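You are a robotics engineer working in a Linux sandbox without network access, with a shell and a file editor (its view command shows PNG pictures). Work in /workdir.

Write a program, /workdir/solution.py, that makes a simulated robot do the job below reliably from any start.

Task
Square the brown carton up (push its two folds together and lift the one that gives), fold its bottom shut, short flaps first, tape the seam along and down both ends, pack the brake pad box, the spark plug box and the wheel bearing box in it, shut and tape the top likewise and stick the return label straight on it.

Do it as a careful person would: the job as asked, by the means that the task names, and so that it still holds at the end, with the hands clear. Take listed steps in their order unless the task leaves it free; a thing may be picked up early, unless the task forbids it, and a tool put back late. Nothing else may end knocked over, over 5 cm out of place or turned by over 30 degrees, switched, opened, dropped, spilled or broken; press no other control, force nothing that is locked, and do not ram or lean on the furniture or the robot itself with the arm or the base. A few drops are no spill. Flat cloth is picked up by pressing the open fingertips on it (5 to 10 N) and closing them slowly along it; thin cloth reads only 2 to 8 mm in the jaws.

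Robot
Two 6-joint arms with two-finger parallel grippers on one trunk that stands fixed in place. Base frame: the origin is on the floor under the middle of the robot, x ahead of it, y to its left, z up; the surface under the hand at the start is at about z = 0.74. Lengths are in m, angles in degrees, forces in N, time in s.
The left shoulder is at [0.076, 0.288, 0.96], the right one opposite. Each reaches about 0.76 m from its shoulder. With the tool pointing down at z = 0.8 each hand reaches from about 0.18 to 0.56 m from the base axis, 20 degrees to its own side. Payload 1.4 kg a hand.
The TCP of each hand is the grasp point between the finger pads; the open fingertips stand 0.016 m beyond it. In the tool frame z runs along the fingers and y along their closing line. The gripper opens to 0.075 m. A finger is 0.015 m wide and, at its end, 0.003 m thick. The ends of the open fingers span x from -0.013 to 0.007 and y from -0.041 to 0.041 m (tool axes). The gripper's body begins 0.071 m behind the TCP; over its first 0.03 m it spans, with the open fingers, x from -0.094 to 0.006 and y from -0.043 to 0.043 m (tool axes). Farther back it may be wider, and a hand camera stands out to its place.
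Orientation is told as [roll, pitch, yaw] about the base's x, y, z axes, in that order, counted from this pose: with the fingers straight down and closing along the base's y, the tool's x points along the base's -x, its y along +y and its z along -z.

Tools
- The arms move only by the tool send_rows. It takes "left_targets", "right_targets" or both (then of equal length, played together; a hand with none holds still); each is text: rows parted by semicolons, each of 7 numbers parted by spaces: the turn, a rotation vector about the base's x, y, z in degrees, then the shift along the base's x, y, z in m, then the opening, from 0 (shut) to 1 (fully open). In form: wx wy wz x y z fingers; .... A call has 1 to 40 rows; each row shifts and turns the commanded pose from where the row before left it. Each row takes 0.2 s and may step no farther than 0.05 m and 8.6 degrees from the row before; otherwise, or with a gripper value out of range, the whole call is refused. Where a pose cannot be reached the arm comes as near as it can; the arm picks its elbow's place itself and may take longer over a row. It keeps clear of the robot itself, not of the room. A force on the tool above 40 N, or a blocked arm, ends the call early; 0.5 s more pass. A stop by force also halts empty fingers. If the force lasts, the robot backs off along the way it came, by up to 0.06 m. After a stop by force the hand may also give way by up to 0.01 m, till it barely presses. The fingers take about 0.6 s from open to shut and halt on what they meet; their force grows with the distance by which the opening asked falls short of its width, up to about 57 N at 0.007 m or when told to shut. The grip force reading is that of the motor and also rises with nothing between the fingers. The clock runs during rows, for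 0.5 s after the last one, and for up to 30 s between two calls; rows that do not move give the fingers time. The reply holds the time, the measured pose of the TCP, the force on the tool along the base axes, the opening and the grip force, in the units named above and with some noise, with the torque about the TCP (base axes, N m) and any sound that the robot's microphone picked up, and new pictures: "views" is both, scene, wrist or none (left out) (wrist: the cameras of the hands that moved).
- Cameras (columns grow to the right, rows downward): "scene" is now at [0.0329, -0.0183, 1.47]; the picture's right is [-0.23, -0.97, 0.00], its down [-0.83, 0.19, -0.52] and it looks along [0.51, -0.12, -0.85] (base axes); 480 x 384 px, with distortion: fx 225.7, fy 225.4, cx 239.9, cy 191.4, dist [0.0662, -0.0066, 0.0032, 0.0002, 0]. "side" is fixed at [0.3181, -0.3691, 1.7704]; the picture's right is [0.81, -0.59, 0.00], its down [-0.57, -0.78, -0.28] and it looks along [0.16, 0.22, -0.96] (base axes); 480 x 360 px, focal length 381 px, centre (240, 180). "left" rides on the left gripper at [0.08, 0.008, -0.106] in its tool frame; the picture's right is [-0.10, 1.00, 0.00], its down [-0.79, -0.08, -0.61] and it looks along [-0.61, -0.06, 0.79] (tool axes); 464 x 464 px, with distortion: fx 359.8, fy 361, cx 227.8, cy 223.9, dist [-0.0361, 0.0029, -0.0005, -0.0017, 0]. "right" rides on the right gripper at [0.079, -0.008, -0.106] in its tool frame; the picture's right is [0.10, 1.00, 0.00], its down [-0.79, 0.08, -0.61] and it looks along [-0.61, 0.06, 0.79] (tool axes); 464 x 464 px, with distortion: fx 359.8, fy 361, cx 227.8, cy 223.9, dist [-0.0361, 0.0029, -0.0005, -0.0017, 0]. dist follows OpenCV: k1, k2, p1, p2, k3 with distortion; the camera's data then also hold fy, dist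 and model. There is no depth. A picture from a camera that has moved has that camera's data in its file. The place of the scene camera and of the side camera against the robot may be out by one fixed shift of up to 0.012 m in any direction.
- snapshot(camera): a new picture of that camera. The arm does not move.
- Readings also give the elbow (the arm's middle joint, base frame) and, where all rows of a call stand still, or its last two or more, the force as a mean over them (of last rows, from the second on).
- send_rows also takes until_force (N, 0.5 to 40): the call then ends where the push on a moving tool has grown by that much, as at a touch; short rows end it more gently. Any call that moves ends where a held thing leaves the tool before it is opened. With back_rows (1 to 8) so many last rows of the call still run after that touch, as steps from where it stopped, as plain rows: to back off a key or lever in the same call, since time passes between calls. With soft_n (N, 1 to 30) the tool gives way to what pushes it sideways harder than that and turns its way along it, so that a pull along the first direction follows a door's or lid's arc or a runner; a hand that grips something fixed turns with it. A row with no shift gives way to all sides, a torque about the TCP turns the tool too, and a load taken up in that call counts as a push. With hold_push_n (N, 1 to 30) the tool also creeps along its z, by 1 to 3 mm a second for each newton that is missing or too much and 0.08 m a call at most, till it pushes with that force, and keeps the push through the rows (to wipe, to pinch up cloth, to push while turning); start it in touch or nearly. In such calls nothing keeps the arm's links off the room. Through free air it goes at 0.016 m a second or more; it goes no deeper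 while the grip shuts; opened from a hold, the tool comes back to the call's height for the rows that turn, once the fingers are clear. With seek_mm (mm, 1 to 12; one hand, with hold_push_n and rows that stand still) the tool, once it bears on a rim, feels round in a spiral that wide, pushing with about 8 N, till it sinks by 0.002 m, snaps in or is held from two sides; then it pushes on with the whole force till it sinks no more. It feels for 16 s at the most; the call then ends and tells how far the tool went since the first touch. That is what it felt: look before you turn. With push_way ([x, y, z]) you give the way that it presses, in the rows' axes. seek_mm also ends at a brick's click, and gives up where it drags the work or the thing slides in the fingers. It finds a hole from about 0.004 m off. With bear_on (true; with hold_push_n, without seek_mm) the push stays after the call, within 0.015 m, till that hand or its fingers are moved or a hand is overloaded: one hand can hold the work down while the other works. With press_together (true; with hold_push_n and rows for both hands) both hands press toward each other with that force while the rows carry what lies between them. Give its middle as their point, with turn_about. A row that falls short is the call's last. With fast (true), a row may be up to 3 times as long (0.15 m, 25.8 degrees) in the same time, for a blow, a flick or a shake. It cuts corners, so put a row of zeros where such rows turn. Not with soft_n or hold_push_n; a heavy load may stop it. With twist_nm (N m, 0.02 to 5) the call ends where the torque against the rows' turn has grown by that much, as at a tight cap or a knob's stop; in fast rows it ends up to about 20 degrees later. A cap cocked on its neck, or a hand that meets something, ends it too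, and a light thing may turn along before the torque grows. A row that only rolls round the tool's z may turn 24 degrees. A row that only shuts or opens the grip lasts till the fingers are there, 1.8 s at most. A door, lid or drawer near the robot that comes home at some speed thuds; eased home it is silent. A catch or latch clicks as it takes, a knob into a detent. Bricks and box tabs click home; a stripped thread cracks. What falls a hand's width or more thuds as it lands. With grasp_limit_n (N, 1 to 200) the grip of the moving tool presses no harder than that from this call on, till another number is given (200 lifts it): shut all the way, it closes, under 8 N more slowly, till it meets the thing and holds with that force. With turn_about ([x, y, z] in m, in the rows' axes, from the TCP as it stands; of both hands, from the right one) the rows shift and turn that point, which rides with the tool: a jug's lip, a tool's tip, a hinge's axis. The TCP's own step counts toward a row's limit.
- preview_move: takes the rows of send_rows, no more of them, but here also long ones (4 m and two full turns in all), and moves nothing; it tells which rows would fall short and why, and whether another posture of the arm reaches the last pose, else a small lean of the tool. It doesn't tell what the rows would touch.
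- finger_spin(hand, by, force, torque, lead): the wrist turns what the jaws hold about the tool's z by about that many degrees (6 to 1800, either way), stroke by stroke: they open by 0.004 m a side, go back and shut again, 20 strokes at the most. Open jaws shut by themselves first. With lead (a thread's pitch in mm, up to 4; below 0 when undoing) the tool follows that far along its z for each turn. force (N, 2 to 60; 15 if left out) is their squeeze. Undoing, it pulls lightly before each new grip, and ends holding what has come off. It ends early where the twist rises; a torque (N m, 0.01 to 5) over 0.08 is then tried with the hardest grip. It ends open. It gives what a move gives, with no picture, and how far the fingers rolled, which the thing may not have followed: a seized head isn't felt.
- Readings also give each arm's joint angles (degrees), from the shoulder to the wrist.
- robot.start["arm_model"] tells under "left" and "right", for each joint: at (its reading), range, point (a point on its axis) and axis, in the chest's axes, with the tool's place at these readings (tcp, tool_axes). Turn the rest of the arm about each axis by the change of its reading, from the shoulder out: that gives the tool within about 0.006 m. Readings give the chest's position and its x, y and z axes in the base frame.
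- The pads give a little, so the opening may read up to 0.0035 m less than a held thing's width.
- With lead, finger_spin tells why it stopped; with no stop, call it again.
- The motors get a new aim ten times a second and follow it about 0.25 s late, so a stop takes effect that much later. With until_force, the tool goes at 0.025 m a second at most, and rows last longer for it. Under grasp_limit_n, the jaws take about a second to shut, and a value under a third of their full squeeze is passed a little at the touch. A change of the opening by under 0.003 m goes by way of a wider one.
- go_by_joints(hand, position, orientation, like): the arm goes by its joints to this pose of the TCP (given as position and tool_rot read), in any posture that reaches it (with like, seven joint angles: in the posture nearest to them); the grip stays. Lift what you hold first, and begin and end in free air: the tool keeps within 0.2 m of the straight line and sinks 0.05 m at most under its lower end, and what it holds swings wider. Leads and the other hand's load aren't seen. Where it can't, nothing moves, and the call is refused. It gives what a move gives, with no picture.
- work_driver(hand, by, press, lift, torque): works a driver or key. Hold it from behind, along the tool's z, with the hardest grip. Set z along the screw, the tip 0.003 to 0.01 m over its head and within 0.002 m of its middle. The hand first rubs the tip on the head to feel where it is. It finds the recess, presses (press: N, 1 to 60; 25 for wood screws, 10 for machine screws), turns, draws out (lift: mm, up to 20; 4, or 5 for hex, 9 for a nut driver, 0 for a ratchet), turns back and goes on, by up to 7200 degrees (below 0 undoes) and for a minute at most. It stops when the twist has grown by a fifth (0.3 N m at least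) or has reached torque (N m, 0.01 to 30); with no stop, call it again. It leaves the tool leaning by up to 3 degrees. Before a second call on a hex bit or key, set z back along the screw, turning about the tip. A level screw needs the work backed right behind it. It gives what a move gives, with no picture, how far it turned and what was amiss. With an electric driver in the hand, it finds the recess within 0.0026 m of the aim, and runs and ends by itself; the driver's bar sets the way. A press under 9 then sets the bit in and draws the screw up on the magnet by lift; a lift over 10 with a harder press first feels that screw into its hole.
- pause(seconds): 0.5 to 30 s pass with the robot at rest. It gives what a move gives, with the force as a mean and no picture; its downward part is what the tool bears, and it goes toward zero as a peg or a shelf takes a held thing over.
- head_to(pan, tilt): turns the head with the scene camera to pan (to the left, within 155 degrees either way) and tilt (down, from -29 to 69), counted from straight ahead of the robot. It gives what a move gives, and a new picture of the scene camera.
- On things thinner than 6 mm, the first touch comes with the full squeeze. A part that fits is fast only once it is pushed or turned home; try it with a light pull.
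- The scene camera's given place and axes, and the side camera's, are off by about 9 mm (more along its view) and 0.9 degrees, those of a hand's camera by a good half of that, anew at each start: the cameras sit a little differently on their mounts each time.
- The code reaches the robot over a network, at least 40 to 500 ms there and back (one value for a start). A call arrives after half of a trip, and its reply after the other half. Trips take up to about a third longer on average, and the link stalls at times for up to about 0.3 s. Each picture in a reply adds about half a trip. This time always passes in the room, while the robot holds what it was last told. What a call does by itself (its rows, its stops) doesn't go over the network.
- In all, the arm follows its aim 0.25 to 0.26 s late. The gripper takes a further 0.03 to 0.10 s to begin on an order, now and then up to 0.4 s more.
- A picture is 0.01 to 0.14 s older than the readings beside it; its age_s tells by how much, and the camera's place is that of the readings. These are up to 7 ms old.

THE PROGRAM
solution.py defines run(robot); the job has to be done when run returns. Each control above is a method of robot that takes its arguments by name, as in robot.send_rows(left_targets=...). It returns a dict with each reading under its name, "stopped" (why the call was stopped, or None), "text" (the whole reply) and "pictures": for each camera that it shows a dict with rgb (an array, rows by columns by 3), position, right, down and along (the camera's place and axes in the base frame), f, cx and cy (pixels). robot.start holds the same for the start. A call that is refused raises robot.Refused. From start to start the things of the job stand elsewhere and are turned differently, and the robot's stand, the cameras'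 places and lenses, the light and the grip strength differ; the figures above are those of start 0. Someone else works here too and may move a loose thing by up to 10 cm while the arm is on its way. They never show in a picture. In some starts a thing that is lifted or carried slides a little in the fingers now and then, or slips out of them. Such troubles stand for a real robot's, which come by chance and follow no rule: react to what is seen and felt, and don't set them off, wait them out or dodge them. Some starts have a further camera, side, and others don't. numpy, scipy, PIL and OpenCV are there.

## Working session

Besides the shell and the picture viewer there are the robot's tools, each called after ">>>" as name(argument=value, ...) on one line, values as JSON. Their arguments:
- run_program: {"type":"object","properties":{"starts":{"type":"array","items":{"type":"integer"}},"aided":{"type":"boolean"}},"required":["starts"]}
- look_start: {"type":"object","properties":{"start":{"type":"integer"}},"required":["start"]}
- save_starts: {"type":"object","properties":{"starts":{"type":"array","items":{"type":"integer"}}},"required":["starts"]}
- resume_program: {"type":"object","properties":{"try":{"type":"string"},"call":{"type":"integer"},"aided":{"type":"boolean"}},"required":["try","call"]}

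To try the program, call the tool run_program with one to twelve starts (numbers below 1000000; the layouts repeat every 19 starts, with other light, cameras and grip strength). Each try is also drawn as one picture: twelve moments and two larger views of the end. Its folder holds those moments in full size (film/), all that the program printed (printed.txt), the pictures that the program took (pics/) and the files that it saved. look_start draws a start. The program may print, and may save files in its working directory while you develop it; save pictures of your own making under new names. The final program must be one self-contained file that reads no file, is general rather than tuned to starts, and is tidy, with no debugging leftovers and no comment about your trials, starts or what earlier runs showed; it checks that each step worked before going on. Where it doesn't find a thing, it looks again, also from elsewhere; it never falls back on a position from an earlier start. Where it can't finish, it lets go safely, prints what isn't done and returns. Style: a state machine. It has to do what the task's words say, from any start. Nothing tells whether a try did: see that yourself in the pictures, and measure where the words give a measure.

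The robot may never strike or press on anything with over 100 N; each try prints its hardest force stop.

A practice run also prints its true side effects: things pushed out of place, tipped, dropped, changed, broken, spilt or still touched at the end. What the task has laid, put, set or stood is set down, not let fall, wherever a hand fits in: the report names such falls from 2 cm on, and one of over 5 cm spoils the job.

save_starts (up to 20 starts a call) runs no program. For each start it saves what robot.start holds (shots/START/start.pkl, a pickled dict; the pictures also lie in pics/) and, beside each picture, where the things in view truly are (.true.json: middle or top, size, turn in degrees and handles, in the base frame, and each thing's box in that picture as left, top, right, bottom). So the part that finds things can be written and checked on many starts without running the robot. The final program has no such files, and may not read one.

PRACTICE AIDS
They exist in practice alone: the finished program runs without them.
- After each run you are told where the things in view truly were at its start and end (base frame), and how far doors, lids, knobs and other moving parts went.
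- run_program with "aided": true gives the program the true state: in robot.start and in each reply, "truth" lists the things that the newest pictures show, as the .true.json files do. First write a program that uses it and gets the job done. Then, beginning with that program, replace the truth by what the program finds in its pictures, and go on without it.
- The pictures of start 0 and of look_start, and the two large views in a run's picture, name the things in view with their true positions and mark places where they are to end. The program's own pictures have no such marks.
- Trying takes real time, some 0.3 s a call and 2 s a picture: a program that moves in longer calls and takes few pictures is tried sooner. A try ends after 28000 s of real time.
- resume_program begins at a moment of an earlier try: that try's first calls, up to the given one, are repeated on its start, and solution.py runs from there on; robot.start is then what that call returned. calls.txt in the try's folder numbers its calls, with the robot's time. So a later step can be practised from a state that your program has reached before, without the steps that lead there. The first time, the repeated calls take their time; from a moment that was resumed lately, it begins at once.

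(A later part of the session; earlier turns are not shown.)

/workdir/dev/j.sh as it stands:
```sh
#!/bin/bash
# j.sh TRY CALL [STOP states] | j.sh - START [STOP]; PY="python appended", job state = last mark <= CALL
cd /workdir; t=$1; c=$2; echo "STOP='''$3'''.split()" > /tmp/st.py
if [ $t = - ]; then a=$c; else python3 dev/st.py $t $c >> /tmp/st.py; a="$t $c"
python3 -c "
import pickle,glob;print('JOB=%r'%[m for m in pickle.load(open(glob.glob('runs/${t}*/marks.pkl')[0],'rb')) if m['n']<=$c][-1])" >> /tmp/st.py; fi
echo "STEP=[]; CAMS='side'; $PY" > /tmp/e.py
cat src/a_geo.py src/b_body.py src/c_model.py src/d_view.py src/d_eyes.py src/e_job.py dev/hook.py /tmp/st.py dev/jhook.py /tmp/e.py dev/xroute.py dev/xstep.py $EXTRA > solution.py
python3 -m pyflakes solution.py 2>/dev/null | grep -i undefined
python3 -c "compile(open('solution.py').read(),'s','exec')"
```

```bash
cd /workdir && cat src/d_eyes.py
```

```text
# ---------------------------------------------------------------- finding things

GAZE = (-15, 55)
FINGER_ENDS = np.array([(0.0052, side * 0.0392, TIP) for side in (1, -1)])
JOINT_DOUBT, JOINT_PLAY = np.radians((0.7, 0.8, 0.8, 1.5, 1.5, 3.0)), np.radians([0.25] * 6)
HAND_CAMERA_DOUBT, HEAD_CAMERA_DOUBT = (0.005, 0.005, 0.01, 0.5, 0.5, 0.5), (0.008, 0.008, 0.012, 0.8, 0.8, 0.8)


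class Unseen(Trouble):
    """A thing was not found in the pictures."""


def offset_pose(x):
    return x[:3], turn(x[3:])


def patches(mask, opening=1):
    """The pixels (column, row) of each patch in a mask, the largest patch first."""
    mask = cv2.morphologyEx(mask.astype(np.uint8), cv2.MORPH_OPEN, np.ones((opening,) * 2, np.uint8))
    count, labels, stats, _ = cv2.connectedComponentsWithStats(mask)
    return [np.argwhere(labels == n)[:, ::-1].astype(float) for n in 1 + np.argsort(-stats[1:, 4])[:12]]


def moved_blank(blank, x):
    middle = blank_block(blank).centre * (1, 1, 0)
    return Blank(middle + vec(x[0], x[1], 0) + yawed(x[2]) @ (blank.fold - middle), yawed(x[2]) @ blank.axes, blank.angle + sum(x[3:]))


class Eyes:
    """Takes pictures with calibrated cameras and finds the things of the job in them."""

    def __init__(self, body):
        self.body, self.gaze, self.table = body, None, None
        self.mounts = {camera: np.zeros(6) for camera in ('scene', *HANDS)}

    def look(self, camera='scene', screens=(), gaze=GAZE):
        body = self.body
        if camera == 'scene' and gaze != self.gaze:
            body.call('head_to', pan=gaze[0], tilt=gaze[1])
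            self.gaze = gaze
        view = View(body.call('snapshot', camera=camera)['pictures'][camera])
        view.camera, view.given = camera, view.pose
        if camera in HANDS:
            view.angles = body.arms[camera].angles(*body.read_pose(camera))[0]
            view.drive = np.tanh((body.arms[camera].angles(*body.aim[camera])[0] - body.arms[camera].errors - view.angles) / 0.005)
            view.given = compose(invert(body.read_pose(camera)), view.pose)
        self.mount(view, self.mounts[camera], body.arms[camera].errors if camera in HANDS else None)
        for h in HANDS:
            cover = np.vstack([hand_spheres(body.width(h) / 0.075), body.load[h][:0 if h == camera else None]])
            centres, radii = body.arms[h].spheres(body.arms[h].angles(*body.pose(h))[0], cover)
            spheres = np.c_[centres, radii + 0.003]
            view.spheres = np.vstack([view.spheres, spheres[np.linalg.norm(centres - view.pose[0], axis=1) > radii + 0.065]])
        view.screens = [DECK, *screens]
        return view

    def mount(self, view, offset, errors=None):
        """Set a view's pose for this offset of its camera and these errors of its arm's joints."""
        view.pose = compose(view.given, offset_pose(offset))
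        if errors is not None:
            view.pose = compose(self.body.arms[view.camera].chain(view.angles + errors)[:2], view.pose)

    def aims(self, h, targets, distance, blocks, opening=1.0):
        """Free tool poses with which the hand's camera has one of the targets that far away, above its fingers."""
        R = np.repeat(leanings(range(0, 76, 15), range(-180, 180, 30), range(-180, 180, 30)), len(targets), 0)
        sight = R @ unit(vec(-0.45, 0, 0.9))
        p = np.tile(targets, (len(R) // len(targets), 1)) - distance * sight - R @ vec(0.08, 0, -0.106)
        free = self.body.worth(h, p[:, None], R[:, None], [blocks], opening, margin=0.03, touching=False) > 0.7
        return p[free], R[free], sight[free]

    def calibration_poses(self, h, blank, blocks, count=8):
        """Poses that show two or more corners of the flat carton and differ much in each joint."""
        block = blank_block(blank)
        corners = block.centre + (np.array([(i, j, 0) for i in (1, -1) for j in (1, -1)]) * block.half) @ block.axes.T
        p, R, sight = self.aims(h, np.vstack([block.centre, (corners + 2 * block.centre) / 3]), 0.39, blocks)
        seen = np.einsum('nij,nci->ncj', R @ turn(-38 * Y), corners - (p + R @ vec(0.08, 0, -0.106))[:, None])
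        down, across = -seen[..., 0] / seen[..., 2], seen[..., 1] / seen[..., 2]
        good = (((np.abs(across) < 0.54) & (down > -0.54) & (down < 0.2)).sum(1) >= 2) & (sight[:, 2] < -0.6)
        q = self.body.arms[h].angles(p, R)[0]
        good &= (q[:, 1] > -0.4) & (np.abs(q[:, 0]) < 1.35)
        p, R, q = p[good], R[good], q[good] * (2, 1.5, 1.5, 1, 1, 0.6)
        apart, chosen = np.linalg.norm(q - q.mean(0), axis=1), []
        for _ in range(min(count, len(q))):
            chosen.append(np.argmax(apart))
            apart = np.minimum(apart if len(chosen) > 1 else np.inf, np.linalg.norm(q - q[chosen[-1]], axis=1))
        return [(p[k], R[k], 1.0) for k in sorted(chosen, key=lambda k: q[k, 5])]

    def place_view(self, view, plates, spread, reaches):
        """Move a view's camera till the flat carton fits. Returns the offset of the camera, and the share that fits."""
        pose = view.pose

        def build(x):
            view.pose = compose(pose, offset_pose(x))
            return plates

        x, share = fit(view, view.colour('card'), build, spread, reaches, 1.0)
        build(x)
        return x, share

    def calibrate(self, views, scene, blank):
        """Find the errors of the joints and of the cameras' mounts from views of the flat carton.

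        Each arm has six numbers for its camera, six for its joints' errors and six for their play.
        """
        plates = blank_plates(blank)
        views = [view for view in views if self.place_view(view, plates, [0.015] * 3 + [3] * 3, (70, 45, 25, 12, 6, 3))[1] > 0.6]
        edges, ends = [view.edges(view.colour('card'), plates, 3)[0] for view in views], []
        for h in HANDS:
            own = [view for view in views if view.camera == h]
            if len(own) < 5:
                raise Unseen('the %s camera does not see the flat carton' % h)
            self.mount(own[0], self.mounts[h], np.zeros(6))
            ends += [(own[0], k, fingertip(own, pixel)) for k, pixel in enumerate(own[0].project(self.finger_ends(own[0], np.zeros(6))))]
        spread = np.r_[0.02, 0.02, 2, 0.5, 2 * [*HAND_CAMERA_DOUBT, *JOINT_DOUBT, *JOINT_PLAY]]

        def residuals(x):
            parts, errors = dict(zip(HANDS, x[4:].reshape(2, 3, 6))), {}
            for view in views:
                offset, error, play = parts[view.camera]
                errors[view] = error + play * view.drive
                self.mount(view, offset, errors[view])
            plates = blank_plates(moved_blank(blank, x[:4]))
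            return np.concatenate([softened(view.misses(plates, found), 8) for view, found in zip(views, edges)] + [x / spread]
                                  + [(view.project(self.finger_ends(view, errors[view])[k]) - pixel) / 1.5 for view, k, pixel in ends if pixel is not None])

        x = least_squares(residuals, 0 * spread, x_scale=spread, max_nfev=15, ftol=1e-3).x
        for h, (offset, error, _) in zip(HANDS, x[4:].reshape(2, 3, 6)):
            self.mounts[h] = offset
            self.body.calibrate(h, error)
        self.mount(scene, np.zeros(6))
        self.mounts['scene'], share = self.place_view(scene, blank_plates(moved_blank(blank, x[:4])), HEAD_CAMERA_DOUBT, (10, 5, 2))
        print('   calibrated', len(views), round(share, 2), (8 * residuals(x)[:-48].std()).round(1), sum(e[2] is None for e in ends))  # DEV
        if share < 0.6:
            raise Unseen('the cameras do not agree')

    def finger_ends(self, view, errors):
        p, R = self.body.arms[view.camera].chain(view.angles + errors)[:2]
        return p + FINGER_ENDS @ R.T

    # ------------------------------------------------------------ things on the table

    def find_table(self, view):
        """Note the corners of what is seen of the table."""
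        pixels = np.vstack([patch for patch in patches(view.colour('table') > 0.5, 3) if len(patch) > 300] or [np.zeros((0, 2))])
        if len(pixels) < 2000:
            raise Unseen('the table is not seen')
        self.table = cv2.convexHull(view.on_level(pixels, TABLE)[:, :2].astype(np.float32))

    def within_table(self, points):
        """How far inside the table's edge each point lies."""
        return np.array([cv2.pointPolygonTest(self.table, (float(x), float(y)), True) for x, y in np.reshape(points, (-1, 3))[:, :2]])

    def spots(self, view, mask, height, opening=1):
        """The patches of a mask that lie on the table, as points at that height above it."""
        found = [view.on_level(patch, TABLE + height) for patch in patches(mask & ~view.hidden(), opening)]
        return [points for points in found if self.within_table(points.mean(0))[0] > -0.03]

    def match(self, view, image, blocks_at, pose, reach, turns, slack=0.0015):
        """The pose near a given one at which some blocks cover a patch in the image, and how well they do."""
        worth, x = view.search(image, lambda x: blocks_at(nudged(pose, x)), reach, turns)
        pose, scale = nudged(pose, x), view.focal[0] / np.linalg.norm(pose[0] - view.pose[0])
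        x, share = fit(view, image, lambda x: blocks_at(nudged(pose, x)), (0.01, 0.01, 8),
                       [max(2, scale * k) for k in (0.012, 0.006, 0.003)], max(0.8, slack * scale))
        return nudged(pose, x), share

    def stand(self, view):
        image = view.colour('white')
        for points in self.spots(view, image > 0.5, 0.13, 3):
            if len(points) > 400:
                pose, share = self.match(view, image, lambda pose: [sheet_on(standing(STAND, pose))], (points.mean(0), np.eye(3)), 0.12, range(-20, 21, 5), 0.006)
                if share > 0.4:
                    return sheet_on(standing(STAND, pose), 0.12)
        raise Unseen('the leaflet is not seen')

    def feeder(self, view):
        """The feeder is the dark thing on the table; the label on it tells its pose."""
        image = cv2.morphologyEx(view.colour('white'), cv2.MORPH_CLOSE, np.ones((3, 3)))
        for points in self.spots(view, cv2.dilate(view.colour('dark'), np.ones((3, 3))) > 0.5, 0.06, 3):
            if len(points) > 60 and self.within_table(points.mean(0))[0] > 0.03:
                pose, share = self.match(view, image, lambda pose: [label_on(standing(FEEDER, pose))], (points.mean(0), np.eye(3)), 0.05, range(-70, 71, 7))
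                if share > 0.5:
                    return standing(FEEDER, pose)
        raise Unseen('the label feeder is not seen')

    def gun(self, view):
        """The tape gun, lying on either side."""
        image, found = view.colour('red'), []
        for points in self.spots(view, image > 0.5, 0.04, 2)[:2]:
            for axes in (np.eye(3), turn(180 * X)):
                found.append(self.match(view, image, gun_red_parts, (points.mean(0) * (1, 1, 0) + (TABLE + 0.029) * Z, axes), 0.15, range(0, 360, 6)))
        gun, share = max(found, key=lambda match: match[1], default=(None, 0))
        if share < 0.7:
            raise Unseen('the tape gun is not seen')
        return gun

    def box(self, view, name):
        """A box is what is not table and lies nearer to its own colour than to that of the other boxes."""
        far = {other: cv2.distanceTransform(np.uint8(cv2.erode(view.colour(other), np.ones((2, 2))) < 0.5), cv2.DIST_L2, 3) for other in BOXES}
        image = (1 - view.colour('table')) * (far[name] <= np.min(list(far.values()), axis=0))
        for points in self.spots(view, view.colour(name) > 0.5, 0.015)[:3]:
            pose, share = self.match(view, image, lambda pose: [standing(BOXES[name], pose)], (points.mean(0), np.eye(3)), 0.035, range(-90, 90, 9), 0.003)
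            if share > 0.4:
                return standing(BOXES[name], pose)
        raise Unseen('the %s box is not seen' % name)

    def flat_blank(self, view):
        """The flat carton, wherever it lies. The slots between its flaps tell left from right."""
        image = view.colour('card') * (1 - view.colour('tape'))
        for points in self.spots(view, image > 0.9, 0, 3)[:1]:
            blank_at = lambda pose: Blank((pose[0] + pose[1][:, 0] * (LENGTH + WIDTH) / 2) * (1, 1, 0) + TABLE * Z, pose[1], 0.0)
            pose, share = self.match(view, image, lambda pose: blank_plates(blank_at(pose)), (points.mean(0), np.eye(3)), 0.08, range(0, 180, 6), 0.006)
            blanks = [blank_at((pose[0], yawed(half_turn) @ pose[1])) for half_turn in (0, 180)]
            slots = np.array([[(-WIDTH + dx, side * y, 0.008) for side in (1, -1) for y in np.linspace(0.065, 0.125, 8)] for dx in (-0.004, 0, 0.004)])
            if share > 0.5:
                return min(blanks, key=lambda blank: view.sample(view.rgb[..., 0], view.project(blank.fold + slots @ blank.axes.T)).min(0).mean())
        raise Unseen('the flat carton is not seen')

    def has_left(self, view, blocks):
        """Whether the table shows where these blocks should be."""
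        inside = cv2.erode(view.silhouette(blocks), np.ones((5, 5))) > 0
        return inside.any() and (view.colour('table')[inside] > 0.7).mean() > 0.04

    # ------------------------------------------------------------ close looks

    def close_by(self, view, image, blocks_at, pose, name):
        """A thing's pose as a hand's camera sees it. Its size in the picture counts half toward its height."""
        pose = self.match(view, image, blocks_at, pose, 0.035, range(-12, 13, 6), 0.002)[0]

        def moved(x):
            return pose[0] + x[:3], yawed(x[3]) @ pose[1]

        x, share = fit(view, image, lambda x: blocks_at(moved(x)), (0.006, 0.006, 0.005, 3), (10, 6, 3), 1.8)
        print('   close', name, round(share, 2), round(x[2], 3))  # DEV
        if share < 0.5:
            raise Unseen('the %s is not where it was' % name)
        return moved(x * (0.5, 0.5, 0.5, 1))

    def box_close_by(self, view, name, box):
        return Block(*self.close_by(view, 1 - view.colour('table'), lambda pose: [Block(*pose, box.half)], box[:2], name + ' box'), box.half)

    def gun_close_by(self, view, gun):
        return self.close_by(view, view.colour('red'), gun_red_parts, gun, 'tape gun')

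    def label_close_by(self, view, feeder):
        image = cv2.morphologyEx(view.colour('white'), cv2.MORPH_CLOSE, np.ones((7, 7)))
        return Block(*self.close_by(view, image, lambda pose: [Block(*pose, LABEL)], label_on(feeder)[:2], 'label'), LABEL)

    def gun_in_hand(self, view, grasp):
        """The grasp as the hand's camera shows it: the gun may slide along its handle and pivot between the pads."""
        hand = self.body.pose('right')

        def slid(x):
            return grasp[0] + vec(x[0], 0, x[1]), turn(vec(0, x[2], x[3])) @ grasp[1]

        def blocks(x):
            gun = compose(hand, invert(slid(x)))
            return [gun_handle(gun)] + disc(*gun, 0.0525, 0.0245, 24)

        x, share = fit(view, view.colour('gun'), blocks, (0.01, 0.003, 5, 3), (80, 40, 16, 6), 2)
        print('   in hand', x, round(share, 2))  # DEV
        if share < 0.5:
            raise Unseen('the tape gun has moved in the hand')
        return slid(x)

    # ------------------------------------------------------------ the carton

    def taped(self, view, carton, points):
        """The share of these points on the carton that show tape, of those that are in sight."""
        seen = view.sees(points, [carton.trunk()])
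        if seen.mean() < 0.5:
            raise Unseen('the tape is out of sight')
        return (view.sample(view.colour('tape'), view.project(points[seen])) > 0.5).mean()

    def label_on_carton(self, view, carton, lane):
        image = cv2.morphologyEx(view.colour('white'), cv2.MORPH_CLOSE, np.ones((3, 3)))
        pose, share = self.match(view, image, lambda pose: [Block(*pose, LABEL)], (carton.at(0, lane, HEIGHT / 2 + CARD), carton.axes), 0.07, range(-40, 41, 5))
        if share < 0.6:
            raise Unseen('the label is not seen on the carton')
        return Block(*pose, LABEL)

    def card(self, view):
        """The colour of card, but not where the other things are."""
        return view.colour('card') * (1 - view.colour('red'))

    def blank(self, view, guess):
        """The carton before it is square, near a guess or else at any angle of its walls."""
        image, middle, found = self.card(view), blank_block(guess).centre * (1, 1, 0), []
        for angle in (guess.angle, 0, 20, 45, 70, 90, 115, 140):
            blank = guess._replace(fold=guess.fold + middle - blank_block(guess._replace(angle=angle)).centre * (1, 1, 0), angle=angle)
            blank = moved_blank(blank, view.search(image, lambda x: blank_plates(moved_blank(blank, x)), 0.15, range(-30, 31, 6))[1])
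            x, share = fit(view, image, lambda x: blank_plates(moved_blank(blank, x)), (0.01, 0.01, 8, 15), (6, 4, 2))
            found.append((share, moved_blank(blank, x)))
            if share > 0.85:
                break
        share, blank = max(found, key=lambda match: match[0])
        if share < 0.6:
            raise Unseen('the carton is not seen')
        return blank._replace(angle=max(blank.angle, 0.0))

    def flap_angles(self, view, image, carton, shear):
        """The flaps' angles that best explain where there is card and how it is shaded."""
        pixels = np.argwhere(cv2.dilate(view.silhouette(Carton(carton.centre, carton.axes, [-15] * 4, carton.legs).blocks()), np.ones((3, 3))) & ~view.hidden())
        is_card, light = image[tuple(pixels.T)], np.log(view.rgb[tuple(pixels.T)].sum(-1) + 30)
        origin, rays = view.pose[0], view.rays(pixels[:, ::-1].astype(float))

        def cast(block):
            depth = pierced(origin, rays, [block])
            spot = (origin + np.minimum(depth, 9)[:, None] * rays - block.centre) @ block.axes / block.half
            face = np.argmax(np.abs(spot), axis=1)
            return depth, block.axes.T[face] * np.sign(spot[np.arange(len(face)), face])[:, None]

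        def nearest(a, b):
            front = a[0] < b[0]
            return np.where(front, a[0], b[0]), np.where(front[:, None], a[1], b[1])

        def cost(depth, normal):
            seen = np.isfinite(depth)
            both = seen & (is_card > 0.5)
            rise = (origin[2] + depth[both] * rays[both, 2] - carton.at(0, 0, HEIGHT / 2)[2])[:, None]
            terms = np.c_[np.ones(both.sum()), normal[both], normal[both, 2:] * np.minimum(rise, 0), np.minimum(rise, 0)]
            weights = np.linalg.solve(terms.T @ terms + 1e-3 * np.eye(6), terms.T @ light[both])
            return (np.abs(is_card - seen).sum() + np.minimum(((terms @ weights - light[both]) / 0.4) ** 2, 1).sum()) / len(seen)

        def flap(i, angle):
            return cast(Carton(carton.centre, carton.axes, [angle] * 4).plates(shear)[i])

        flaps = list(carton.flaps)
        body = reduce(nearest, map(cast, carton.plates(shear)[4:] + [standing(vec(LENGTH, WIDTH, CARD) / 2, (carton.centre, carton.axes))]))
        for i in (2, 3, 0, 1):
            if i < 2 and min(flaps[2:]) > 35:
                break
            rest = reduce(nearest, [flap(k, flaps[k]) for k in range(4) if k != i], body)
            angles = np.arange(-12, 105 if i < 2 else 65, 4.0)
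            flaps[i] = float(min(angles, key=lambda a: cost(*nearest(rest, flap(i, a))) + 0.008 * min(abs(a - carton.flaps[i]) / 30, 1)))
        return flaps

    def carton(self, view, guess, reach=0.15):
        """The squared carton near a guess, and the share of its outline that fits."""
        image, found = self.card(view), []
        loose = guess.axes[2, 2] > 0.5 and min(guess.flaps) < 90
        spread = np.r_[0.012, 0.012, 10, 12 if guess.legs and max(guess.flaps) < 60 else 2, [4] * 4 if loose else []]

        def varied(carton, x):
            return Carton(*nudged((carton.centre, carton.axes), x), np.add(carton.flaps, x[4:] if len(x) > 4 else 0), carton.legs)

        def refined(carton, shear, reaches):
            x, share = fit(view, image, lambda x: varied(carton, x).plates(shear + x[3]), spread, reaches)
            return varied(carton, x), shear + x[3], share

        near = varied(guess, view.search(image, lambda x: varied(guess, x).blocks(), reach, (-20, 0, 20))[1] * (1, 1, 0))
        for degrees in (0, 12, -12, 24, -24, 40, -40):
            found.append(refined(varied(near, view.search(image, lambda x: varied(near, x).blocks(), 0.03, [degrees])[1]), 0, (6, 4, 2)))
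            if found[-1][2] > 0.85:
                break
        carton, shear, share = max(found, key=lambda match: match[2])
        if loose:
            carton.flaps = self.flap_angles(view, image, carton, shear)
            carton, shear, share = refined(carton, shear, (3, 2))
        return carton, share
```

```bash
cd /workdir && cat src/d_view.py; cat dev/dry3.py; cat dev/hook.py dev/jhook.py dev/xroute.py dev/xstep.py
```

```text
# ---------------------------------------------------------------- pictures

def cube_edges(count):
    """Points along the edges of the cube from -1 to 1, and the axis along which each edge runs."""
    steps = np.linspace(-1, 1, 2 * count + 1)[1::2]
    points = [np.roll((t, a, b), k) for k in range(3) for a in (1, -1) for b in (1, -1) for t in steps]
    return np.array(points), np.repeat(np.eye(3, dtype=bool), 4 * count, axis=0)


CUBE, CUBE_RUN = cube_edges(14)
TEAL = np.float32([100, 141, 137])
Contour = namedtuple('Contour', 'owner local pixel normal rim')
Contour.__doc__ = """Points on the visible edges of blocks; normals point outward, and on the rim the background lies beyond."""


def pierced(origin, rays, blocks):
    """How far each ray runs, in its own lengths, before it meets one of the blocks."""
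    first = np.full(len(rays), np.inf)
    for block in blocks:
        way = rays @ block.axes + 1e-12
        middle, half = (block.centre - origin) @ block.axes / way, block.half / np.abs(way)
        near, far = (middle - half).max(-1), (middle + half).min(-1)
        first = np.where((near < far) & (near > 0), np.minimum(first, near), first)
    return first


def on_blocks(blocks, owner, local):
    centres, axes, halves = (np.array(part)[owner] for part in zip(*blocks))
    return centres + np.einsum('nij,nj->ni', axes, local * halves)


class View:
    """A picture, its camera's pose (axes: right, down, along), and what stood in the way when it was taken."""

    def __init__(self, picture):
        rgb = np.asarray(picture['rgb'], np.float32)
        r, g, b = np.moveaxis(rgb / (rgb.sum(-1, keepdims=True) + 30), -1, 0)
        table = (g - r > 0.06) & (np.abs(g - b) < 0.04)
        self.rgb = rgb * (TEAL / np.median(rgb[table], axis=0) if table.mean() > 0.02 else 1)
        self.focal, self.middle = vec(picture['f'], picture.get('fy', picture['f'])), vec(picture['cx'], picture['cy'])
        self.lens = np.array(picture.get('dist', [0] * 5), float)
        axes = np.array([picture[k] for k in ('right', 'down', 'along')], float).T
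        self.pose = np.array(picture['position'], float), Rotation.from_matrix(axes).as_matrix()
        self.spheres, self.screens = np.zeros((0, 4)), []

    def project(self, points):
        v = (points - self.pose[0]) @ self.pose[1]
        x, y = (np.clip(v[..., k] / np.maximum(v[..., 2], 1e-3), -2, 2) for k in (0, 1))
        r, k = x * x + y * y, self.lens
        gain = 1 + r * (k[0] + r * (k[1] + r * k[4]))
        return np.stack([x * gain + 2 * k[2] * x * y + k[3] * (r + 2 * x * x),
                         y * gain + 2 * k[3] * x * y + k[2] * (r + 2 * y * y)], -1) * self.focal + self.middle

    def rays(self, pixels):
        flat = cv2.undistortPoints(((pixels - self.middle) / self.focal).reshape(-1, 1, 2), np.eye(3), self.lens)
        return np.c_[flat[:, 0], np.ones(len(flat))] @ self.pose[1].T

    def on_level(self, pixels, z):
        rays = self.rays(np.asarray(pixels, float))
        return self.pose[0] + rays * (z - self.pose[0][2]) / rays[:, 2:]

    def sample(self, image, pixels):
        flat = pixels.reshape(-1, pixels.shape[-2], 2).astype(np.float32)
        values = cv2.remap(image, flat[..., 0], flat[..., 1], cv2.INTER_LINEAR, borderMode=cv2.BORDER_REPLICATE)
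        return values.reshape(pixels.shape[:-1] + image.shape[2:])

    def sees(self, points, blocks=()):
        """Whether points lie in the picture, and behind neither the arms, the screens nor these blocks."""
        rays, pixels = points - self.pose[0], self.project(points)
        far = np.linalg.norm(rays, axis=1)
        seen = (np.abs(pixels - self.middle) < self.middle - 4).all(1) & (rays @ self.pose[1][:, 2] > 0.5 * far)
        seen &= pierced(self.pose[0], rays, [*blocks, *self.screens]) > 1 - 0.002 / far
        offsets = self.spheres[:, :3] - self.pose[0]
        depth = (rays / far[:, None]) @ offsets.T
        behind_sphere = ((offsets ** 2).sum(1) - depth ** 2 < self.spheres[:, 3] ** 2) & (depth > 0) & (depth < far[:, None] + self.spheres[:, 3])
        return seen & ~behind_sphere.any(1)

    def contour(self, blocks, screens=()):
        owner, local, run = [], [], []
        for n, block in enumerate(blocks):
            facing = (CUBE * ((self.pose[0] - block.centre) @ block.axes) > block.half) & ~CUBE_RUN
            keep = (facing.sum(1) == 1) & (CUBE_RUN @ block.half > 0.006)
            owner += [n] * keep.sum()
            local.append(CUBE[keep])
            run.append(CUBE_RUN[keep] @ block.axes.T)
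        owner, local, run = np.array(owner, int), np.vstack(local), np.vstack(run)
        points = on_blocks(blocks, owner, local)
        pixel = self.project(points)
        normal = unit(self.project(points + 0.001 * run) - pixel + 1e-9)[:, ::-1] * (1, -1)
        normal *= np.sign((normal * (pixel - self.project(on_blocks(blocks, owner, 0.9 * local)))).sum(1))[:, None]
        rim = np.isinf(pierced(self.pose[0], self.rays(pixel + 2.5 * normal), blocks))
        seen = self.sees(points, [*blocks, *screens])
        return Contour(*(part[seen] for part in (owner, local, pixel, normal, rim)))

    def drops(self, image, contour, reach):
        """For each point of a contour: how far along its normal the image falls most steeply, and by how much."""
        offsets = np.arange(-reach - 2.5, reach + 2.6, 0.5)
        profile = self.sample(image, contour.pixel[:, None] + offsets[:, None] * contour.normal[:, None])
        fall, offsets = profile[:, :-4] - profile[:, 4:], offsets[2:-2]
        best = 3 + np.argmax((fall * (1 - 0.4 * (offsets / (reach + 1)) ** 2))[:, 3:-3], axis=1)
        around = np.take_along_axis(fall, best[:, None] + np.arange(-3, 4), 1)
        weight = np.maximum(around - 0.5 * around[:, 3:4], 0) + 1e-6
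        return offsets[best] + 0.5 * (weight @ np.arange(-3, 4)) / weight.sum(1), around[:, 3]

    def edges(self, image, blocks, reach):
        """The rim of the blocks, moved onto the edges that lie within reach of it in the image, and how many points it had."""
        contour = self.contour(blocks)
        contour = Contour(*(part[contour.rim] for part in contour))
        if not len(contour.rim):
            return contour, 0
        offset, fall = self.drops(image, contour, reach)
        found = contour._replace(pixel=contour.pixel + offset[:, None] * contour.normal)
        return Contour(*(part[fall > 0.2] for part in found)), len(fall)

    def misses(self, blocks, edges):
        """By how many pixels the blocks miss these edges."""
        return ((self.project(on_blocks(blocks, edges.owner, edges.local)) - edges.pixel) * edges.normal).sum(1)

    def silhouette(self, blocks):
        mask = np.zeros(self.rgb.shape[:2], np.uint8)
        for block in blocks:
            pixels = self.project(block.centre + (np.sign(CUBE) * block.half) @ block.axes.T)
            cv2.fillConvexPoly(mask, cv2.convexHull(np.round(pixels * 16).astype(np.int32)), 1, shift=4)
        return mask

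    def colour(self, name):
        """From 0 to 1, how much each pixel has the colour of that thing. The table serves as the measure of light."""
        r, g, b = np.moveaxis(self.rgb / (self.rgb.sum(-1, keepdims=True) + 30), -1, 0)
        return {'table': lambda: ramp(g - r, 0.04, 0.07) * ramp(np.abs(g - b - 0.01), 0.06, 0.035),
                'card': lambda: ramp(r - b, -0.06, 0.11),
                'tape': lambda: ramp(r - b, 0.2, 0.3),
                'red': lambda: ramp(r - 2 * g + b, 0.02, 0.2),
                'gun': lambda: ramp(r - g, 0.03, 0.14),
                'brake': lambda: ramp(np.minimum(g - b, g - r), 0.04, 0.08),
                'spark': lambda: ramp(np.minimum(g - b - 0.06, 0.35 - 2 * (r - g)), 0.07, 0.15),
                'bearing': lambda: ramp(b - g, 0.02, 0.08),
                'white': lambda: ramp(self.rgb.min(-1), 100, 145) * ramp(np.abs(r - b), 0.09, 0.05),
                'dark': lambda: ramp(self.rgb.max(-1), 105, 80) * ramp(g - r, 0.07, 0.04)}[name]()

    def search(self, image, place, reach, turns):
        """The best match of the blocks place(x) to a patch in the image, over shifts within reach and these turns: its worth and x."""
        hidden, found = self.hidden(), []
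        for degrees in turns:
            blocks = place(vec(0, 0, degrees))
            inside = self.silhouette(blocks)
            left, top, width, height = cv2.boundingRect(inside)
            if width < 3 or height < 3:
                continue
            centre = np.mean([block.centre for block in blocks], axis=0)
            scale = self.focal[0] / np.linalg.norm(centre - self.pose[0])
            rim, far = int(0.012 * scale) + 1, int(reach * scale) + 1
            inside = np.pad(inside[top:top + height, left:left + width], rim).astype(np.float32)
            around = cv2.dilate(inside, np.ones((2 * rim + 1,) * 2)) - inside
            patch = np.pad(np.where(hidden, np.float32(0.5), image), far + rim, constant_values=0.5)
            patch = patch[top:top + height + 2 * (far + rim), left:left + width + 2 * (far + rim)]
            _, worth, _, spot = cv2.minMaxLoc(cv2.matchTemplate(patch, inside / inside.sum() - around / around.sum(), cv2.TM_CCORR))
            shift = self.on_level([self.project(centre) + spot - far], centre[2])[0] - centre
            found.append((worth, vec(shift[0], shift[1], degrees)))
        return max(found, key=lambda match: match[0], default=(0.0, np.zeros(3)))

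    def hidden(self):
        """The pixels that the arms and the screens cover."""
        mask = self.silhouette(self.screens)
        for *centre, radius in self.spheres:
            depth = (centre - self.pose[0]) @ self.pose[1][:, 2]
            if depth > radius + 0.03:
                cv2.circle(mask, tuple(self.project(centre).astype(int).tolist()), int(self.focal[0] * radius / depth), 1, -1)
        return mask > 0


def ramp(values, low, high):
    return np.clip((values - low) / (high - low), 0, 1)


def softened(misses, tolerance):
    """Residuals that count less and less beyond the tolerance."""
    return np.sign(misses) * np.sqrt(np.log1p((misses / tolerance) ** 2))


def fit(view, image, build, spread, reaches, slack=0.8):
    """The parameters x that lay the rim of the blocks build(x) on the edges in the image, and the share of it that then fits.

    spread holds how far each parameter is expected to lie from zero. build may also move the view.
    """
    x, spread = np.zeros(len(spread)), np.array(spread, float)
    for reach in reaches:
        edges, total = view.edges(image, build(x), reach)
        if len(edges.rim) < 10:
            return x * 0, 0.0
        x = least_squares(lambda x: np.r_[softened(view.misses(build(x), edges), max(slack, reach / 4)) / 2, x / spread],
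                          x, x_scale=spread, max_nfev=8, ftol=1e-3).x
    return x, (np.abs(view.misses(build(x), edges)) < 2 * slack).sum() / total


def fingertip(views, expected):
    """The pixel of a fingertip's end, from pictures that a hand's camera took of different backgrounds."""
    left, top = np.round(expected).astype(int) - 45
    window = np.percentile([view.rgb[top:top + 100, left:left + 90].max(-1) for view in views], 75, axis=0)
    window = cv2.resize(window, None, fx=4, fy=4, interpolation=cv2.INTER_LINEAR)
    count, labels, stats, _ = cv2.connectedComponentsWithStats((window < 0.62 * np.median(window[:120])).astype(np.uint8))
    fingers = [n for n in range(1, count) if stats[n, 1] > 0 and stats[n, 1] + stats[n, 3] == len(window) and stats[n, 4] > 1000]
    if not fingers:
        return None
    rows, columns = np.nonzero(labels == max(fingers, key=lambda n: stats[n, 3]))
    return vec(columns[rows < rows.min() + 10].mean(), rows.min()) / 4 - 0.4 + (left, top)
# dry3.py LAYOUT [stop states]: the whole job with perfect arms and eyes that see what is believed
import sys,time,pickle,traceback
exec(open('/workdir/dev/eb.py').read()); exec(''.join(l for l in open('/workdir/src/e_job.py') if '# DEV' not in l or 'V' in sys.argv))
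_j=open('/workdir/dev/jhook.py').read(); exec(_j[_j.index('def thaw'):_j.index('def run(')])
Arm.STIFFNESS=Arm.STIFFNESS*1e6; np.set_printoptions(precision=3,suppress=True,linewidth=170)
def R2rpy(R): return Rotation.from_matrix(R@DOWN).as_euler('xyz',degrees=True)
class Fake:
    class Refused(Exception): pass
    def __init__(s):
        s.start=dict(start(0)); s.r=dict(s.start); s.k={h:Arm(s.start['arm_model'][h],vec(0,0,.96)) for h in HANDS}; s.c={h:(np.array(s.r[h+'_position']),tool(*s.r[h+'_tool_rot'])) for h in HANDS}; s.notes={}; s.rows=0
    def out(s):
        for h in HANDS: s.r[h+'_position']=list(s.c[h][0]); s.r[h+'_tool_rot']=list(R2rpy(s.c[h][1]))
        s.r.update(pictures={},stopped=None,text='heard: rip snap'); return dict(s.r)
    def note(s,k,v): s.notes[k]=min(v,s.notes.get(k,9))
    def send_rows(s,**k):
        for h in HANDS:
            if h+'_targets' not in k: continue
            P=[]
            for row in k[h+'_targets'].split(';'):
                x=np.array(row.split(),float); s.c[h]=(s.c[h][0]+x[3:6],turn(x[:3])@s.c[h][1]); P.append(s.c[h]); s.rows+=1
            p,R=(np.array([a[i] for a in P]) for i in (0,1)); m=s.k[h].room(p,R).min()
            if m<2: s.note(h+' limit',round(float(m),1))
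            cs,rs=s.k[h].spheres(s.k[h].angles(p,R)[0],J.body.cover(h,x[6])); at=sys._getframe(); names=[]
            while at: names.append(at.f_code.co_name); at=at.f_back
            T={**{n:[b] for n,b in J.things.items() if not('pick_box' in names and n in BOXES and np.linalg.norm(b.centre-p[-1])<.1) and not('take_label' in names and n=='feeder')},'gun':gun_blocks(J.gun) if J.gun and not {'pick_gun','put_gun'}&set(names) else [],'deck':[DECK,MAST,HEAD]}
            for n,bl in T.items():
                for b in bl:
                    g=(distance_to(cs,b)-rs)[:,:-2].min()
                    if g<0.002: s.note(h+' '+n,round(float(g),3))
        return s.out()
    def go_by_joints(s,**k): return s.out()
class V:
    screens=[]
class FE(Eyes):
    def look(s,*a,**k): v=V(); v.screens=[]; return v
    def has_left(s,*a): return False
    def blank(s,v,g): return g
    def carton(s,v,g,*a): return g,1.0
    def gun(s,v): return J.gun
    def box_close_by(s,v,n,b): return b
    def gun_close_by(s,v,g): return g
    def label_close_by(s,v,f): return label_on(f)
    def gun_in_hand(s,v,g): return g
    def taped(s,*a): return 1.0
    def label_on_carton(s,v,c,l): return Block(c.centre,c.axes,LABEL)
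def width(s,h):
    f=sys._getframe(1); n=f.f_code.co_name
    return {'pick_gun':0.022,'carry_by_flap':0.004,'take_label':0.0003}.get(n) or (2*f.f_locals['box'].half[1] if n=='pick_box' else 0.022 if n=='withdraw' else s.opening[h]*0.075)
Body.width=width; Body.force=lambda s,h:np.zeros(3)
def setup(L):
    global J,F
    m=pickle.load(open('/workdir/dev/lay3.pkl','rb'))[L]; F=Fake(); b=Body(F); J=Job(b,FE(b)); J.__dict__.update(thaw(m['job'])); J.eyes.table=np.float32(m['table']); J.plan_places(); J.park(); F.notes={}
    return J
def go(L,state='clear',stop=()):
    out=[]; t0=time.time()
    while state not in stop and state!='done':
        J.visits[state]+=1
        if J.visits[state]>12: out.append('LOOP '+state); break
        try: new=getattr(J,state)()
        except Trouble as e: out.append('TROUBLE %s %s %s'%(state,e,[f.name for f in traceback.extract_tb(e.__traceback__)[1:4]])); break
        own=[J.carton.hull()] if J.carton else [blank_block(J.blank)]
        g=min(distance_to(outline(o._replace(centre=o.centre*(1,1,0)+Z*(TABLE+.01)) if abs(o.axes[2,2])>.5 else Block(o.centre*(1,1,0)+Z*(TABLE+.01),o.axes[:,[0,2,1]],o.half[[0,2,1]])),b).min() for o in own for b in J.obstacles())
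        if g<0.008 and state!='clear': F.note('carton',round(float(g),3))
        if F.notes: out.append('%s %s'%(state,F.notes)); F.notes={}
        state=new
    print(L,'wx %.2f'%J.work_x,state,'%.0fs'%(time.time()-t0),'rows',F.rows,{k:v for k,v in J.visits.items() if k in('clear','straighten')},*out,sep=' | ',flush=True)
if sys.argv[0].endswith('dry3.py'):
    for L in sys.argv[1].split(','): setup(int(L)); go(int(L),stop=sys.argv[2:])
import pickle, sys, time
np.set_printoptions(precision=4,suppress=True,linewidth=200)
A=vec
def R2rpy(R): return Rotation.from_matrix(R@DOWN).as_euler('xyz',degrees=True)
class Dev(Body):
    def __init__(s,robot,state=None):
        if state and 'arm_model' not in robot.start:
            robot.start['arm_model']=ARM
        Body.__init__(s,robot); s.log=[]; s.n=0; s.last=robot.start
        if state:
            s.aim={h:(np.array(state[h][0]),tool(*state[h][1])) for h in HANDS}; s.opening={h:state[h][2] for h in HANDS}; s.n=state['n']
    def state(s):
        d={h:([round(float(v),5) for v in s.aim[h][0]],[round(float(v),3) for v in R2rpy(s.aim[h][1])],float(s.opening[h])) for h in HANDS}; d['n']=s.n
        return d
    def call(s,name,**k):
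        if s.log: s.log[-1]['state']=s.state()
        r=Body.call(s,name,**k); s.n+=1; s.last=r
        if 'heard' in r.get('text',''): print('>%d%s'%(s.n,r['text'].split('heard:')[1].split('\n')[0]),end=' ')
        s.log.append(dict(n=s.n,name=name,state=s.state(),r={k:v for k,v in s.reading.items() if k!='pictures'},pics={c:{a:b for a,b in p.items() if a!='rgb'} for c,p in r['pictures'].items()}))
        for c,p in r['pictures'].items(): cv2.imwrite('c%03d_%s.png'%(s.n,c),np.ascontiguousarray(p['rgb'][:,:,::-1]))
        return r
    def flush(s):
        if s.log: s.log[-1]['state']=s.state()
        pickle.dump(s.log,open('log.pkl','wb'))
    def truth(s): return {t['name']:t for t in s.last.get('truth') or []}
    def rep(s,tag='',cam='scene'):
        for c in cam.split(): s.call('snapshot',camera=c)
        T=s.truth(); c=T.get('brown carton',{})
        print(s.n,tag,'Fl',s.force('left').round(),'Fr',s.force('right').round(),c.get('centre'),c.get('yaw'),c.get('tilt'),'|',' '.join('%s %.0f'%(''.join(w[0] for w in n.split()[2:]),t['now']) for n,t in T.items() if 'now' in t and 'back wall' not in n and abs(t['now'])>2.5))
        for n,t in T.items():
            if ('tape' in n or 'strip' in n) and 'gun' not in n: print(t)
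def run(robot):
    b=Dev(robot,globals().get('STATE'))
    try: exp(b)
    except Trouble as e: print('TROUBLE',b.n,e,[v for k,v in b.last.items() if 'reach' in k])
    finally: b.flush()
def seq(L): return {h:[w[h] for w in L] for h in L[0]}
ARM={'left': {'at': [35.11, 22.28, 0.0, 83.17, 74.2, 90.71, 34.28], 'range': [[-148.0, 173.0], [-88.0, 118.0], [0.0, 0.0], [2.0, 175.0], [-88.0, 88.0], [2.0, 178.0], [-118.0, 118.0]], 'point': [[0.06, 0.3, -0.0409], [0.0763, 0.2885, 0.0], [0.0763, 0.2885, 0.0], [0.1582, 0.2309, 0.2443], [0.3645, 0.0859, 0.2368], [0.3972, 0.0629, 0.1631], [0.3653, 0.0859, 0.1275]], 'axis': [[0.0, 0.0, -1.0], [0.5752, 0.818, 0.0], [0.0, 0.0, 0.0], [0.5752, 0.818, 0.0], [0.5752, 0.818, 0.0], [0.818, -0.5752, 0.006], [-0.012, -0.0068, 0.9999]], 'slides': [False, False, False, False, False, False, False], 'tcp': [0.3229, 0.0874, -0.004], 'tool_axes': [[-0.9998, 0.0145, -0.0119], [0.0144, 0.9999, 0.0069], [0.012, 0.0068, -0.9999]]}, 'right': {'at': [8.15, 2.92, 0.0, 107.4, 69.72, 90.65, 7.78], 'range': [[-148.0, 173.0], [-88.0, 118.0], [0.0, 0.0], [2.0, 175.0], [-88.0, 88.0], [2.0, 178.0], [-118.0, 118.0]], 'point': [[0.06, -0.3, -0.0409], [0.0798, -0.2971, 0.0], [0.0798, -0.2971, 0.0], [0.0931, -0.2952, 0.2637], [0.3412, -0.2597, 0.2348], [0.3802, -0.2541, 0.1608], [0.3412, -0.2601, 0.1255]], 'axis': [[0.0, 0.0, 1.0], [-0.1417, 0.9899, 0.0], [0.0, 0.0, 0.0], [-0.1417, 0.9899, 0.0], [-0.1417, 0.9899, 0.0], [-0.9899, -0.1417, 0.0006], [0.001, -0.0113, -0.9999]], 'slides': [False, False, False, False, False, False, False], 'tcp': [0.2973, -0.2619, -0.0055], 'tool_axes': [[-1.0, -0.0064, -0.0009], [-0.0064, 0.9999, -0.0113], [0.001, -0.0113, -0.9999]]}}
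import base64, traceback
DRY='dry' in sys.argv[0]
def freeze(o):
    if isinstance(o,Carton): return ('$C',o.centre.tolist(),o.axes.tolist(),[float(v) for v in o.flaps],o.legs)
    if isinstance(o,np.ndarray): return ('$A',o.tolist())
    if hasattr(o,'_fields'): return ('$N',type(o).__name__,[freeze(v) for v in o])
    if isinstance(o,dict): return {k:freeze(v) for k,v in o.items()}
    if isinstance(o,(list,tuple)): return type(o)(freeze(v) for v in o)
    return o.item() if isinstance(o,np.generic) else o
def thaw(o):
    if isinstance(o,tuple) and o and isinstance(o[0],str) and o[0][:1]=='$':
        return Carton(np.array(o[1]),np.array(o[2]),o[3],o[4]) if o[0]=='$C' else np.array(o[1]) if o[0]=='$A' else globals()[o[1]](*thaw(o[2]))
    if isinstance(o,dict): return {k:thaw(v) for k,v in o.items()}
    if isinstance(o,(list,tuple)): return type(o)(thaw(v) for v in o)
    return o
def run(robot):
    b=Dev(robot,globals().get('STATE')); job=Job(b,Eyes(b)); state='survey'; marks=[]; b.job=job
    if 'JOB' in globals():
        state=JOB['state']; job.__dict__.update(thaw(JOB['job'])); b.load={h:v.reshape(-1,4) for h,v in thaw(JOB['load']).items()}; b.weight={h:(3.6 if h=='right' else 2.0)*(len(b.load[h])>3) for h in HANDS}; job.eyes.gaze=GAZE; job.eyes.mounts=thaw(JOB['mounts']); job.eyes.table=np.float32(JOB['table']); [b.arms[h].calibrate(np.array(JOB['errors'][h])) for h in HANDS]; b.random=np.random.default_rng(JOB['n']); job.places or not job.work_x or job.plan_places()
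    try:
        for _ in range(120):
            marks.append(dict(n=b.n,state=state,job=freeze({k:v for k,v in job.__dict__.items() if k not in('body','eyes','failures','visits')}),load=freeze(b.load),mounts=freeze(job.eyes.mounts),table=None if job.eyes.table is None else job.eyes.table.tolist(),errors={h:b.arms[h].errors.tolist() for h in HANDS}))
            if len(marks)<2 or marks[-2]['state']!=state: print('##',b.n,state)
            if state in STOP or not hasattr(job,state) or sum(m['state']==state for m in marks[-9:])>7 or job.visits['recover']>globals().get('MAXREC',4): break
            state=job.step(state)
    finally: b.flush(); pickle.dump(marks,open('marks.pkl','wb'))
if DRY: Body.lags=lambda *a: False

NAMES={'stand':('leaflet',90),'feeder':('label feeder',90),'spark':('spark plug box',180),'brake':('brake pad box',180),'bearing':('wheel bearing box',90)}
def versus(job):
    T={**{t['name']:t for t in job.body.robot.start.get('truth') or []},**job.body.truth()}; out=[]
    L=[(n,b.centre,heading(b.axes[:,0]),*NAMES[n]) for n,b in job.things.items() if n!='stand']
    if job.gun: L.append(('gun',job.gun[0]+job.gun[1]@GUN_MIDDLE,heading(job.gun[1][:,0]),'red tape gun',360))
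    if job.blank: L.append(('blank',job.blank.fold-0.12*job.blank.axes[:,0],heading(-job.blank.axes[:,0]),'brown carton',360))
    print('   vs',*['%s %s %.0f'%(n,((c-T[tn]['centre'])[:2]*1000).round().astype(int),wrap(hd-T[tn]['yaw'],per)) for n,c,hd,tn,per in L if tn in T],sep='|')
_sa=Job.see_all
def see_all(s,v): _sa(s,v); s.eyes.mounts['scene'].any() and versus(s)
Job.see_all=see_all

_sc=Job.see_carton
def see_carton(s):
    try: c=_sc(s)
    finally:
        T=s.body.truth(); t=T.get('brown carton',{})
    fl=' '.join('%s %.0f'%(''.join(w[0] for w in n.split()[2:]),t['now']) for n,t in T.items() if 'now' in t and abs(t['now'])>2.5)
    if t: print('   K',s.body.n,(c.centre[:2]*1e3).round().astype(int),round(heading(c.axes[:,0])),np.round(c.flaps).astype(int),'| true',(np.array(t['centre'][:2])*1e3).round().astype(int),round(t['yaw']),fl)
    return c
Job.see_carton=see_carton

_T=Trouble.__init__
def _ti(s,*a):
    Exception.__init__(s,*a); s.where=[f.name+':%d'%f.lineno for f in traceback.extract_stack()[-4:-1]]
Trouble.__init__=_ti
Trouble.__str__=lambda s:'%s %s'%(s.args[0][:150],s.where)

_roll=Job.roll
def roll(s,*a,**k):
    r=_roll(s,*a,**k)
    if globals().get('ROLLS'):
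        g=compose(s.body.pose('right'),invert(s.grasp)); K=s.carton; b=s.body; I=lambda v:' '.join('%d'%round(x) for x in v)
        print(b.n,I(1e3*K.axes.T@(g[0]+g[1]@ROLLER-K.at(0,0,TOP))),'a%.0f'%math.degrees(math.atan2(-g[1][:,0]@K.axes[:,0],-g[1][2,0])),'F',I((K.axes.T@b.force('right'))[[0,2]]),'L',I(K.axes.T@b.force('left')))
    return r
Job.roll=roll
_route=Body.route
def route(s,h,start,goal,blocks,margin=0.025):
    try: return _route(s,h,start,goal,blocks,margin)
    except NoWay:
        for p in(start,goal):
            q=s.arms[h].angles(*p)[0]; g=s.gaps(h,q,blocks)[0]; print(h,p[0],np.degrees(q).round(),'room',s.arms[h].room(*p).round(),'gap',g.min().round(3),g.argmin(),'own',s.gaps(h,q,blocks,None,False)[0].min().round(3))
        raise
Body.route=route
_follow=Body.follow
def follow(s,paths,**k):
    fr=sys._getframe(1).f_code.co_name
    if fr in STEP and not DRY:
        P={h:[p] if isinstance(p,tuple) else p for h,p in paths.items()}
        for i in range(max(map(len,P.values()))):
            _follow(s,{h:p[min(i,len(p)-1)] for h,p in P.items()},**k)
            for c in CAMS.split() if s.n>=globals().get('FROM',0) else (): s.call('snapshot',camera=c)
            T=s.truth(); c=T.get('brown carton',{})
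            print(s.n,*['%s %s F %s'%(h[0],*((s.tip(h).round(3),s.force(h).round()) if fr!='roll' else (rollpos(s),(s.job.carton.axes.T@s.force(h)).round()))) for h in P],c.get('centre'),c.get('yaw'),c.get('tilt'),' '.join('%s %.0f'%(''.join(w[0] for w in n.split()[2:]),t['now']) for n,t in T.items() if 'now' in t and abs(t['now'])>2.5))
    else: _follow(s,paths,**k)
Body.follow=follow
def rollpos(s):
    g=compose(s.pose('right'),invert(s.job.grasp)); K=s.job.carton; return '%s al %.0f'%((K.axes.T@(g[0]+g[1]@ROLLER-K.centre)-0.053*Z).round(3),math.degrees(math.atan2(-g[1][:,0]@K.axes[:,0],-g[1][2,0])))
```

```bash
cd /workdir && cat dev/getlay.py; cat dev/top.py; cat dev/rp.py; dev/j.sh - 0 "clear"
```

```text
import glob,pickle
D={}
for d in sorted(glob.glob('/workdir/runs/*')):
    try: M=pickle.load(open(d+'/marks.pkl','rb'))
    except Exception: continue
    if int(d.split('/')[-1][:3])>=93 and M[0]['state']=='survey':
        m=[m for m in M if m['state']=='clear']
        if m: D[int(d.split('start')[1].split('_')[0])%19]=m[0]
if 14 not in D:
    D[14]=[m for m in pickle.load(open(glob.glob('/workdir/runs/085*/marks.pkl')[0],'rb')) if m['job']['blank']][0]
pickle.dump(D,open('/workdir/dev/lay3.pkl','wb')); print(sorted(D))
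def top(J,extra=(),title='',K=300):
    im=np.full((int(.8*K),int(1.3*K),3),255,np.uint8); P=lambda p:np.int32(np.c_[(0.5-np.atleast_2d(p)[:,1])*K,(0.85-np.atleast_2d(p)[:,0])*K])
    cv2.fillPoly(im,[P(J.eyes.table[:,0])],(200,230,230))
    def bl(b,c,t=-1):
        h=cv2.convexHull(P(b.centre+(np.sign(CUBE)*b.half)@b.axes.T)); cv2.fillPoly(im,[h],c) if t<0 else cv2.polylines(im,[h],True,c,1)
    bl(DECK,(120,120,120))
    for n,b in J.things.items(): bl(b,{'spark':(230,200,0),'brake':(0,130,0),'bearing':(0,0,220),'feeder':(30,30,30),'stand':(170,170,170)}[n])
    for b in gun_blocks(J.gun) if J.gun else []: bl(b,(220,0,0))
    for b in J.carton.blocks() if J.carton else [blank_block(J.blank)]: bl(b,(180,120,50),1)
    for b in extra: bl(b,(255,0,255),1)
    for x in (.2,.4,.6):
        for y in (-.6,-.4,-.2,0,.2,.4): cv2.circle(im,tuple(P(vec(x,y,0))[0].tolist()),1,(0,0,0),-1)
    cv2.putText(im,title,(3,14),0,.5,(0,0,0),1); return im
# replay helper: job state of a run at call n, with eyes that replay its pictures
exec(open('/workdir/dev/eb.py').read()); exec(open('/workdir/src/e_job.py').read())
_j=open('/workdir/dev/jhook.py').read(); exec(_j[_j.index('def thaw'):_j.index('def run(')])
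def job_at(t,n):
    M=[m for m in pickle.load(open(rd(t)+'/marks.pkl','rb')) if m['n']<=n][-1]
    E=eyes(t); J=Job(E.body,E); J.__dict__.update(thaw(M['job'])); E.mounts=thaw(M['mounts']); E.gaze=GAZE
    E.table=None if M['table'] is None else np.float32(M['table']); E.body.load={h:v.reshape(-1,4) for h,v in thaw(M['load']).items()}
    for h in HANDS: E.body.arms[h].calibrate(np.array(M['errors'][h]))
    E.body.n=n; E.body.reading=log(t)[n]['r']; E.body.aim={h:(np.array(log(t)[n]['state'][h][0]),tool(*log(t)[n]['state'][h][1])) for h in HANDS}; E.body.opening={h:log(t)[n]['state'][h][2] for h in HANDS}
    return J,E
```

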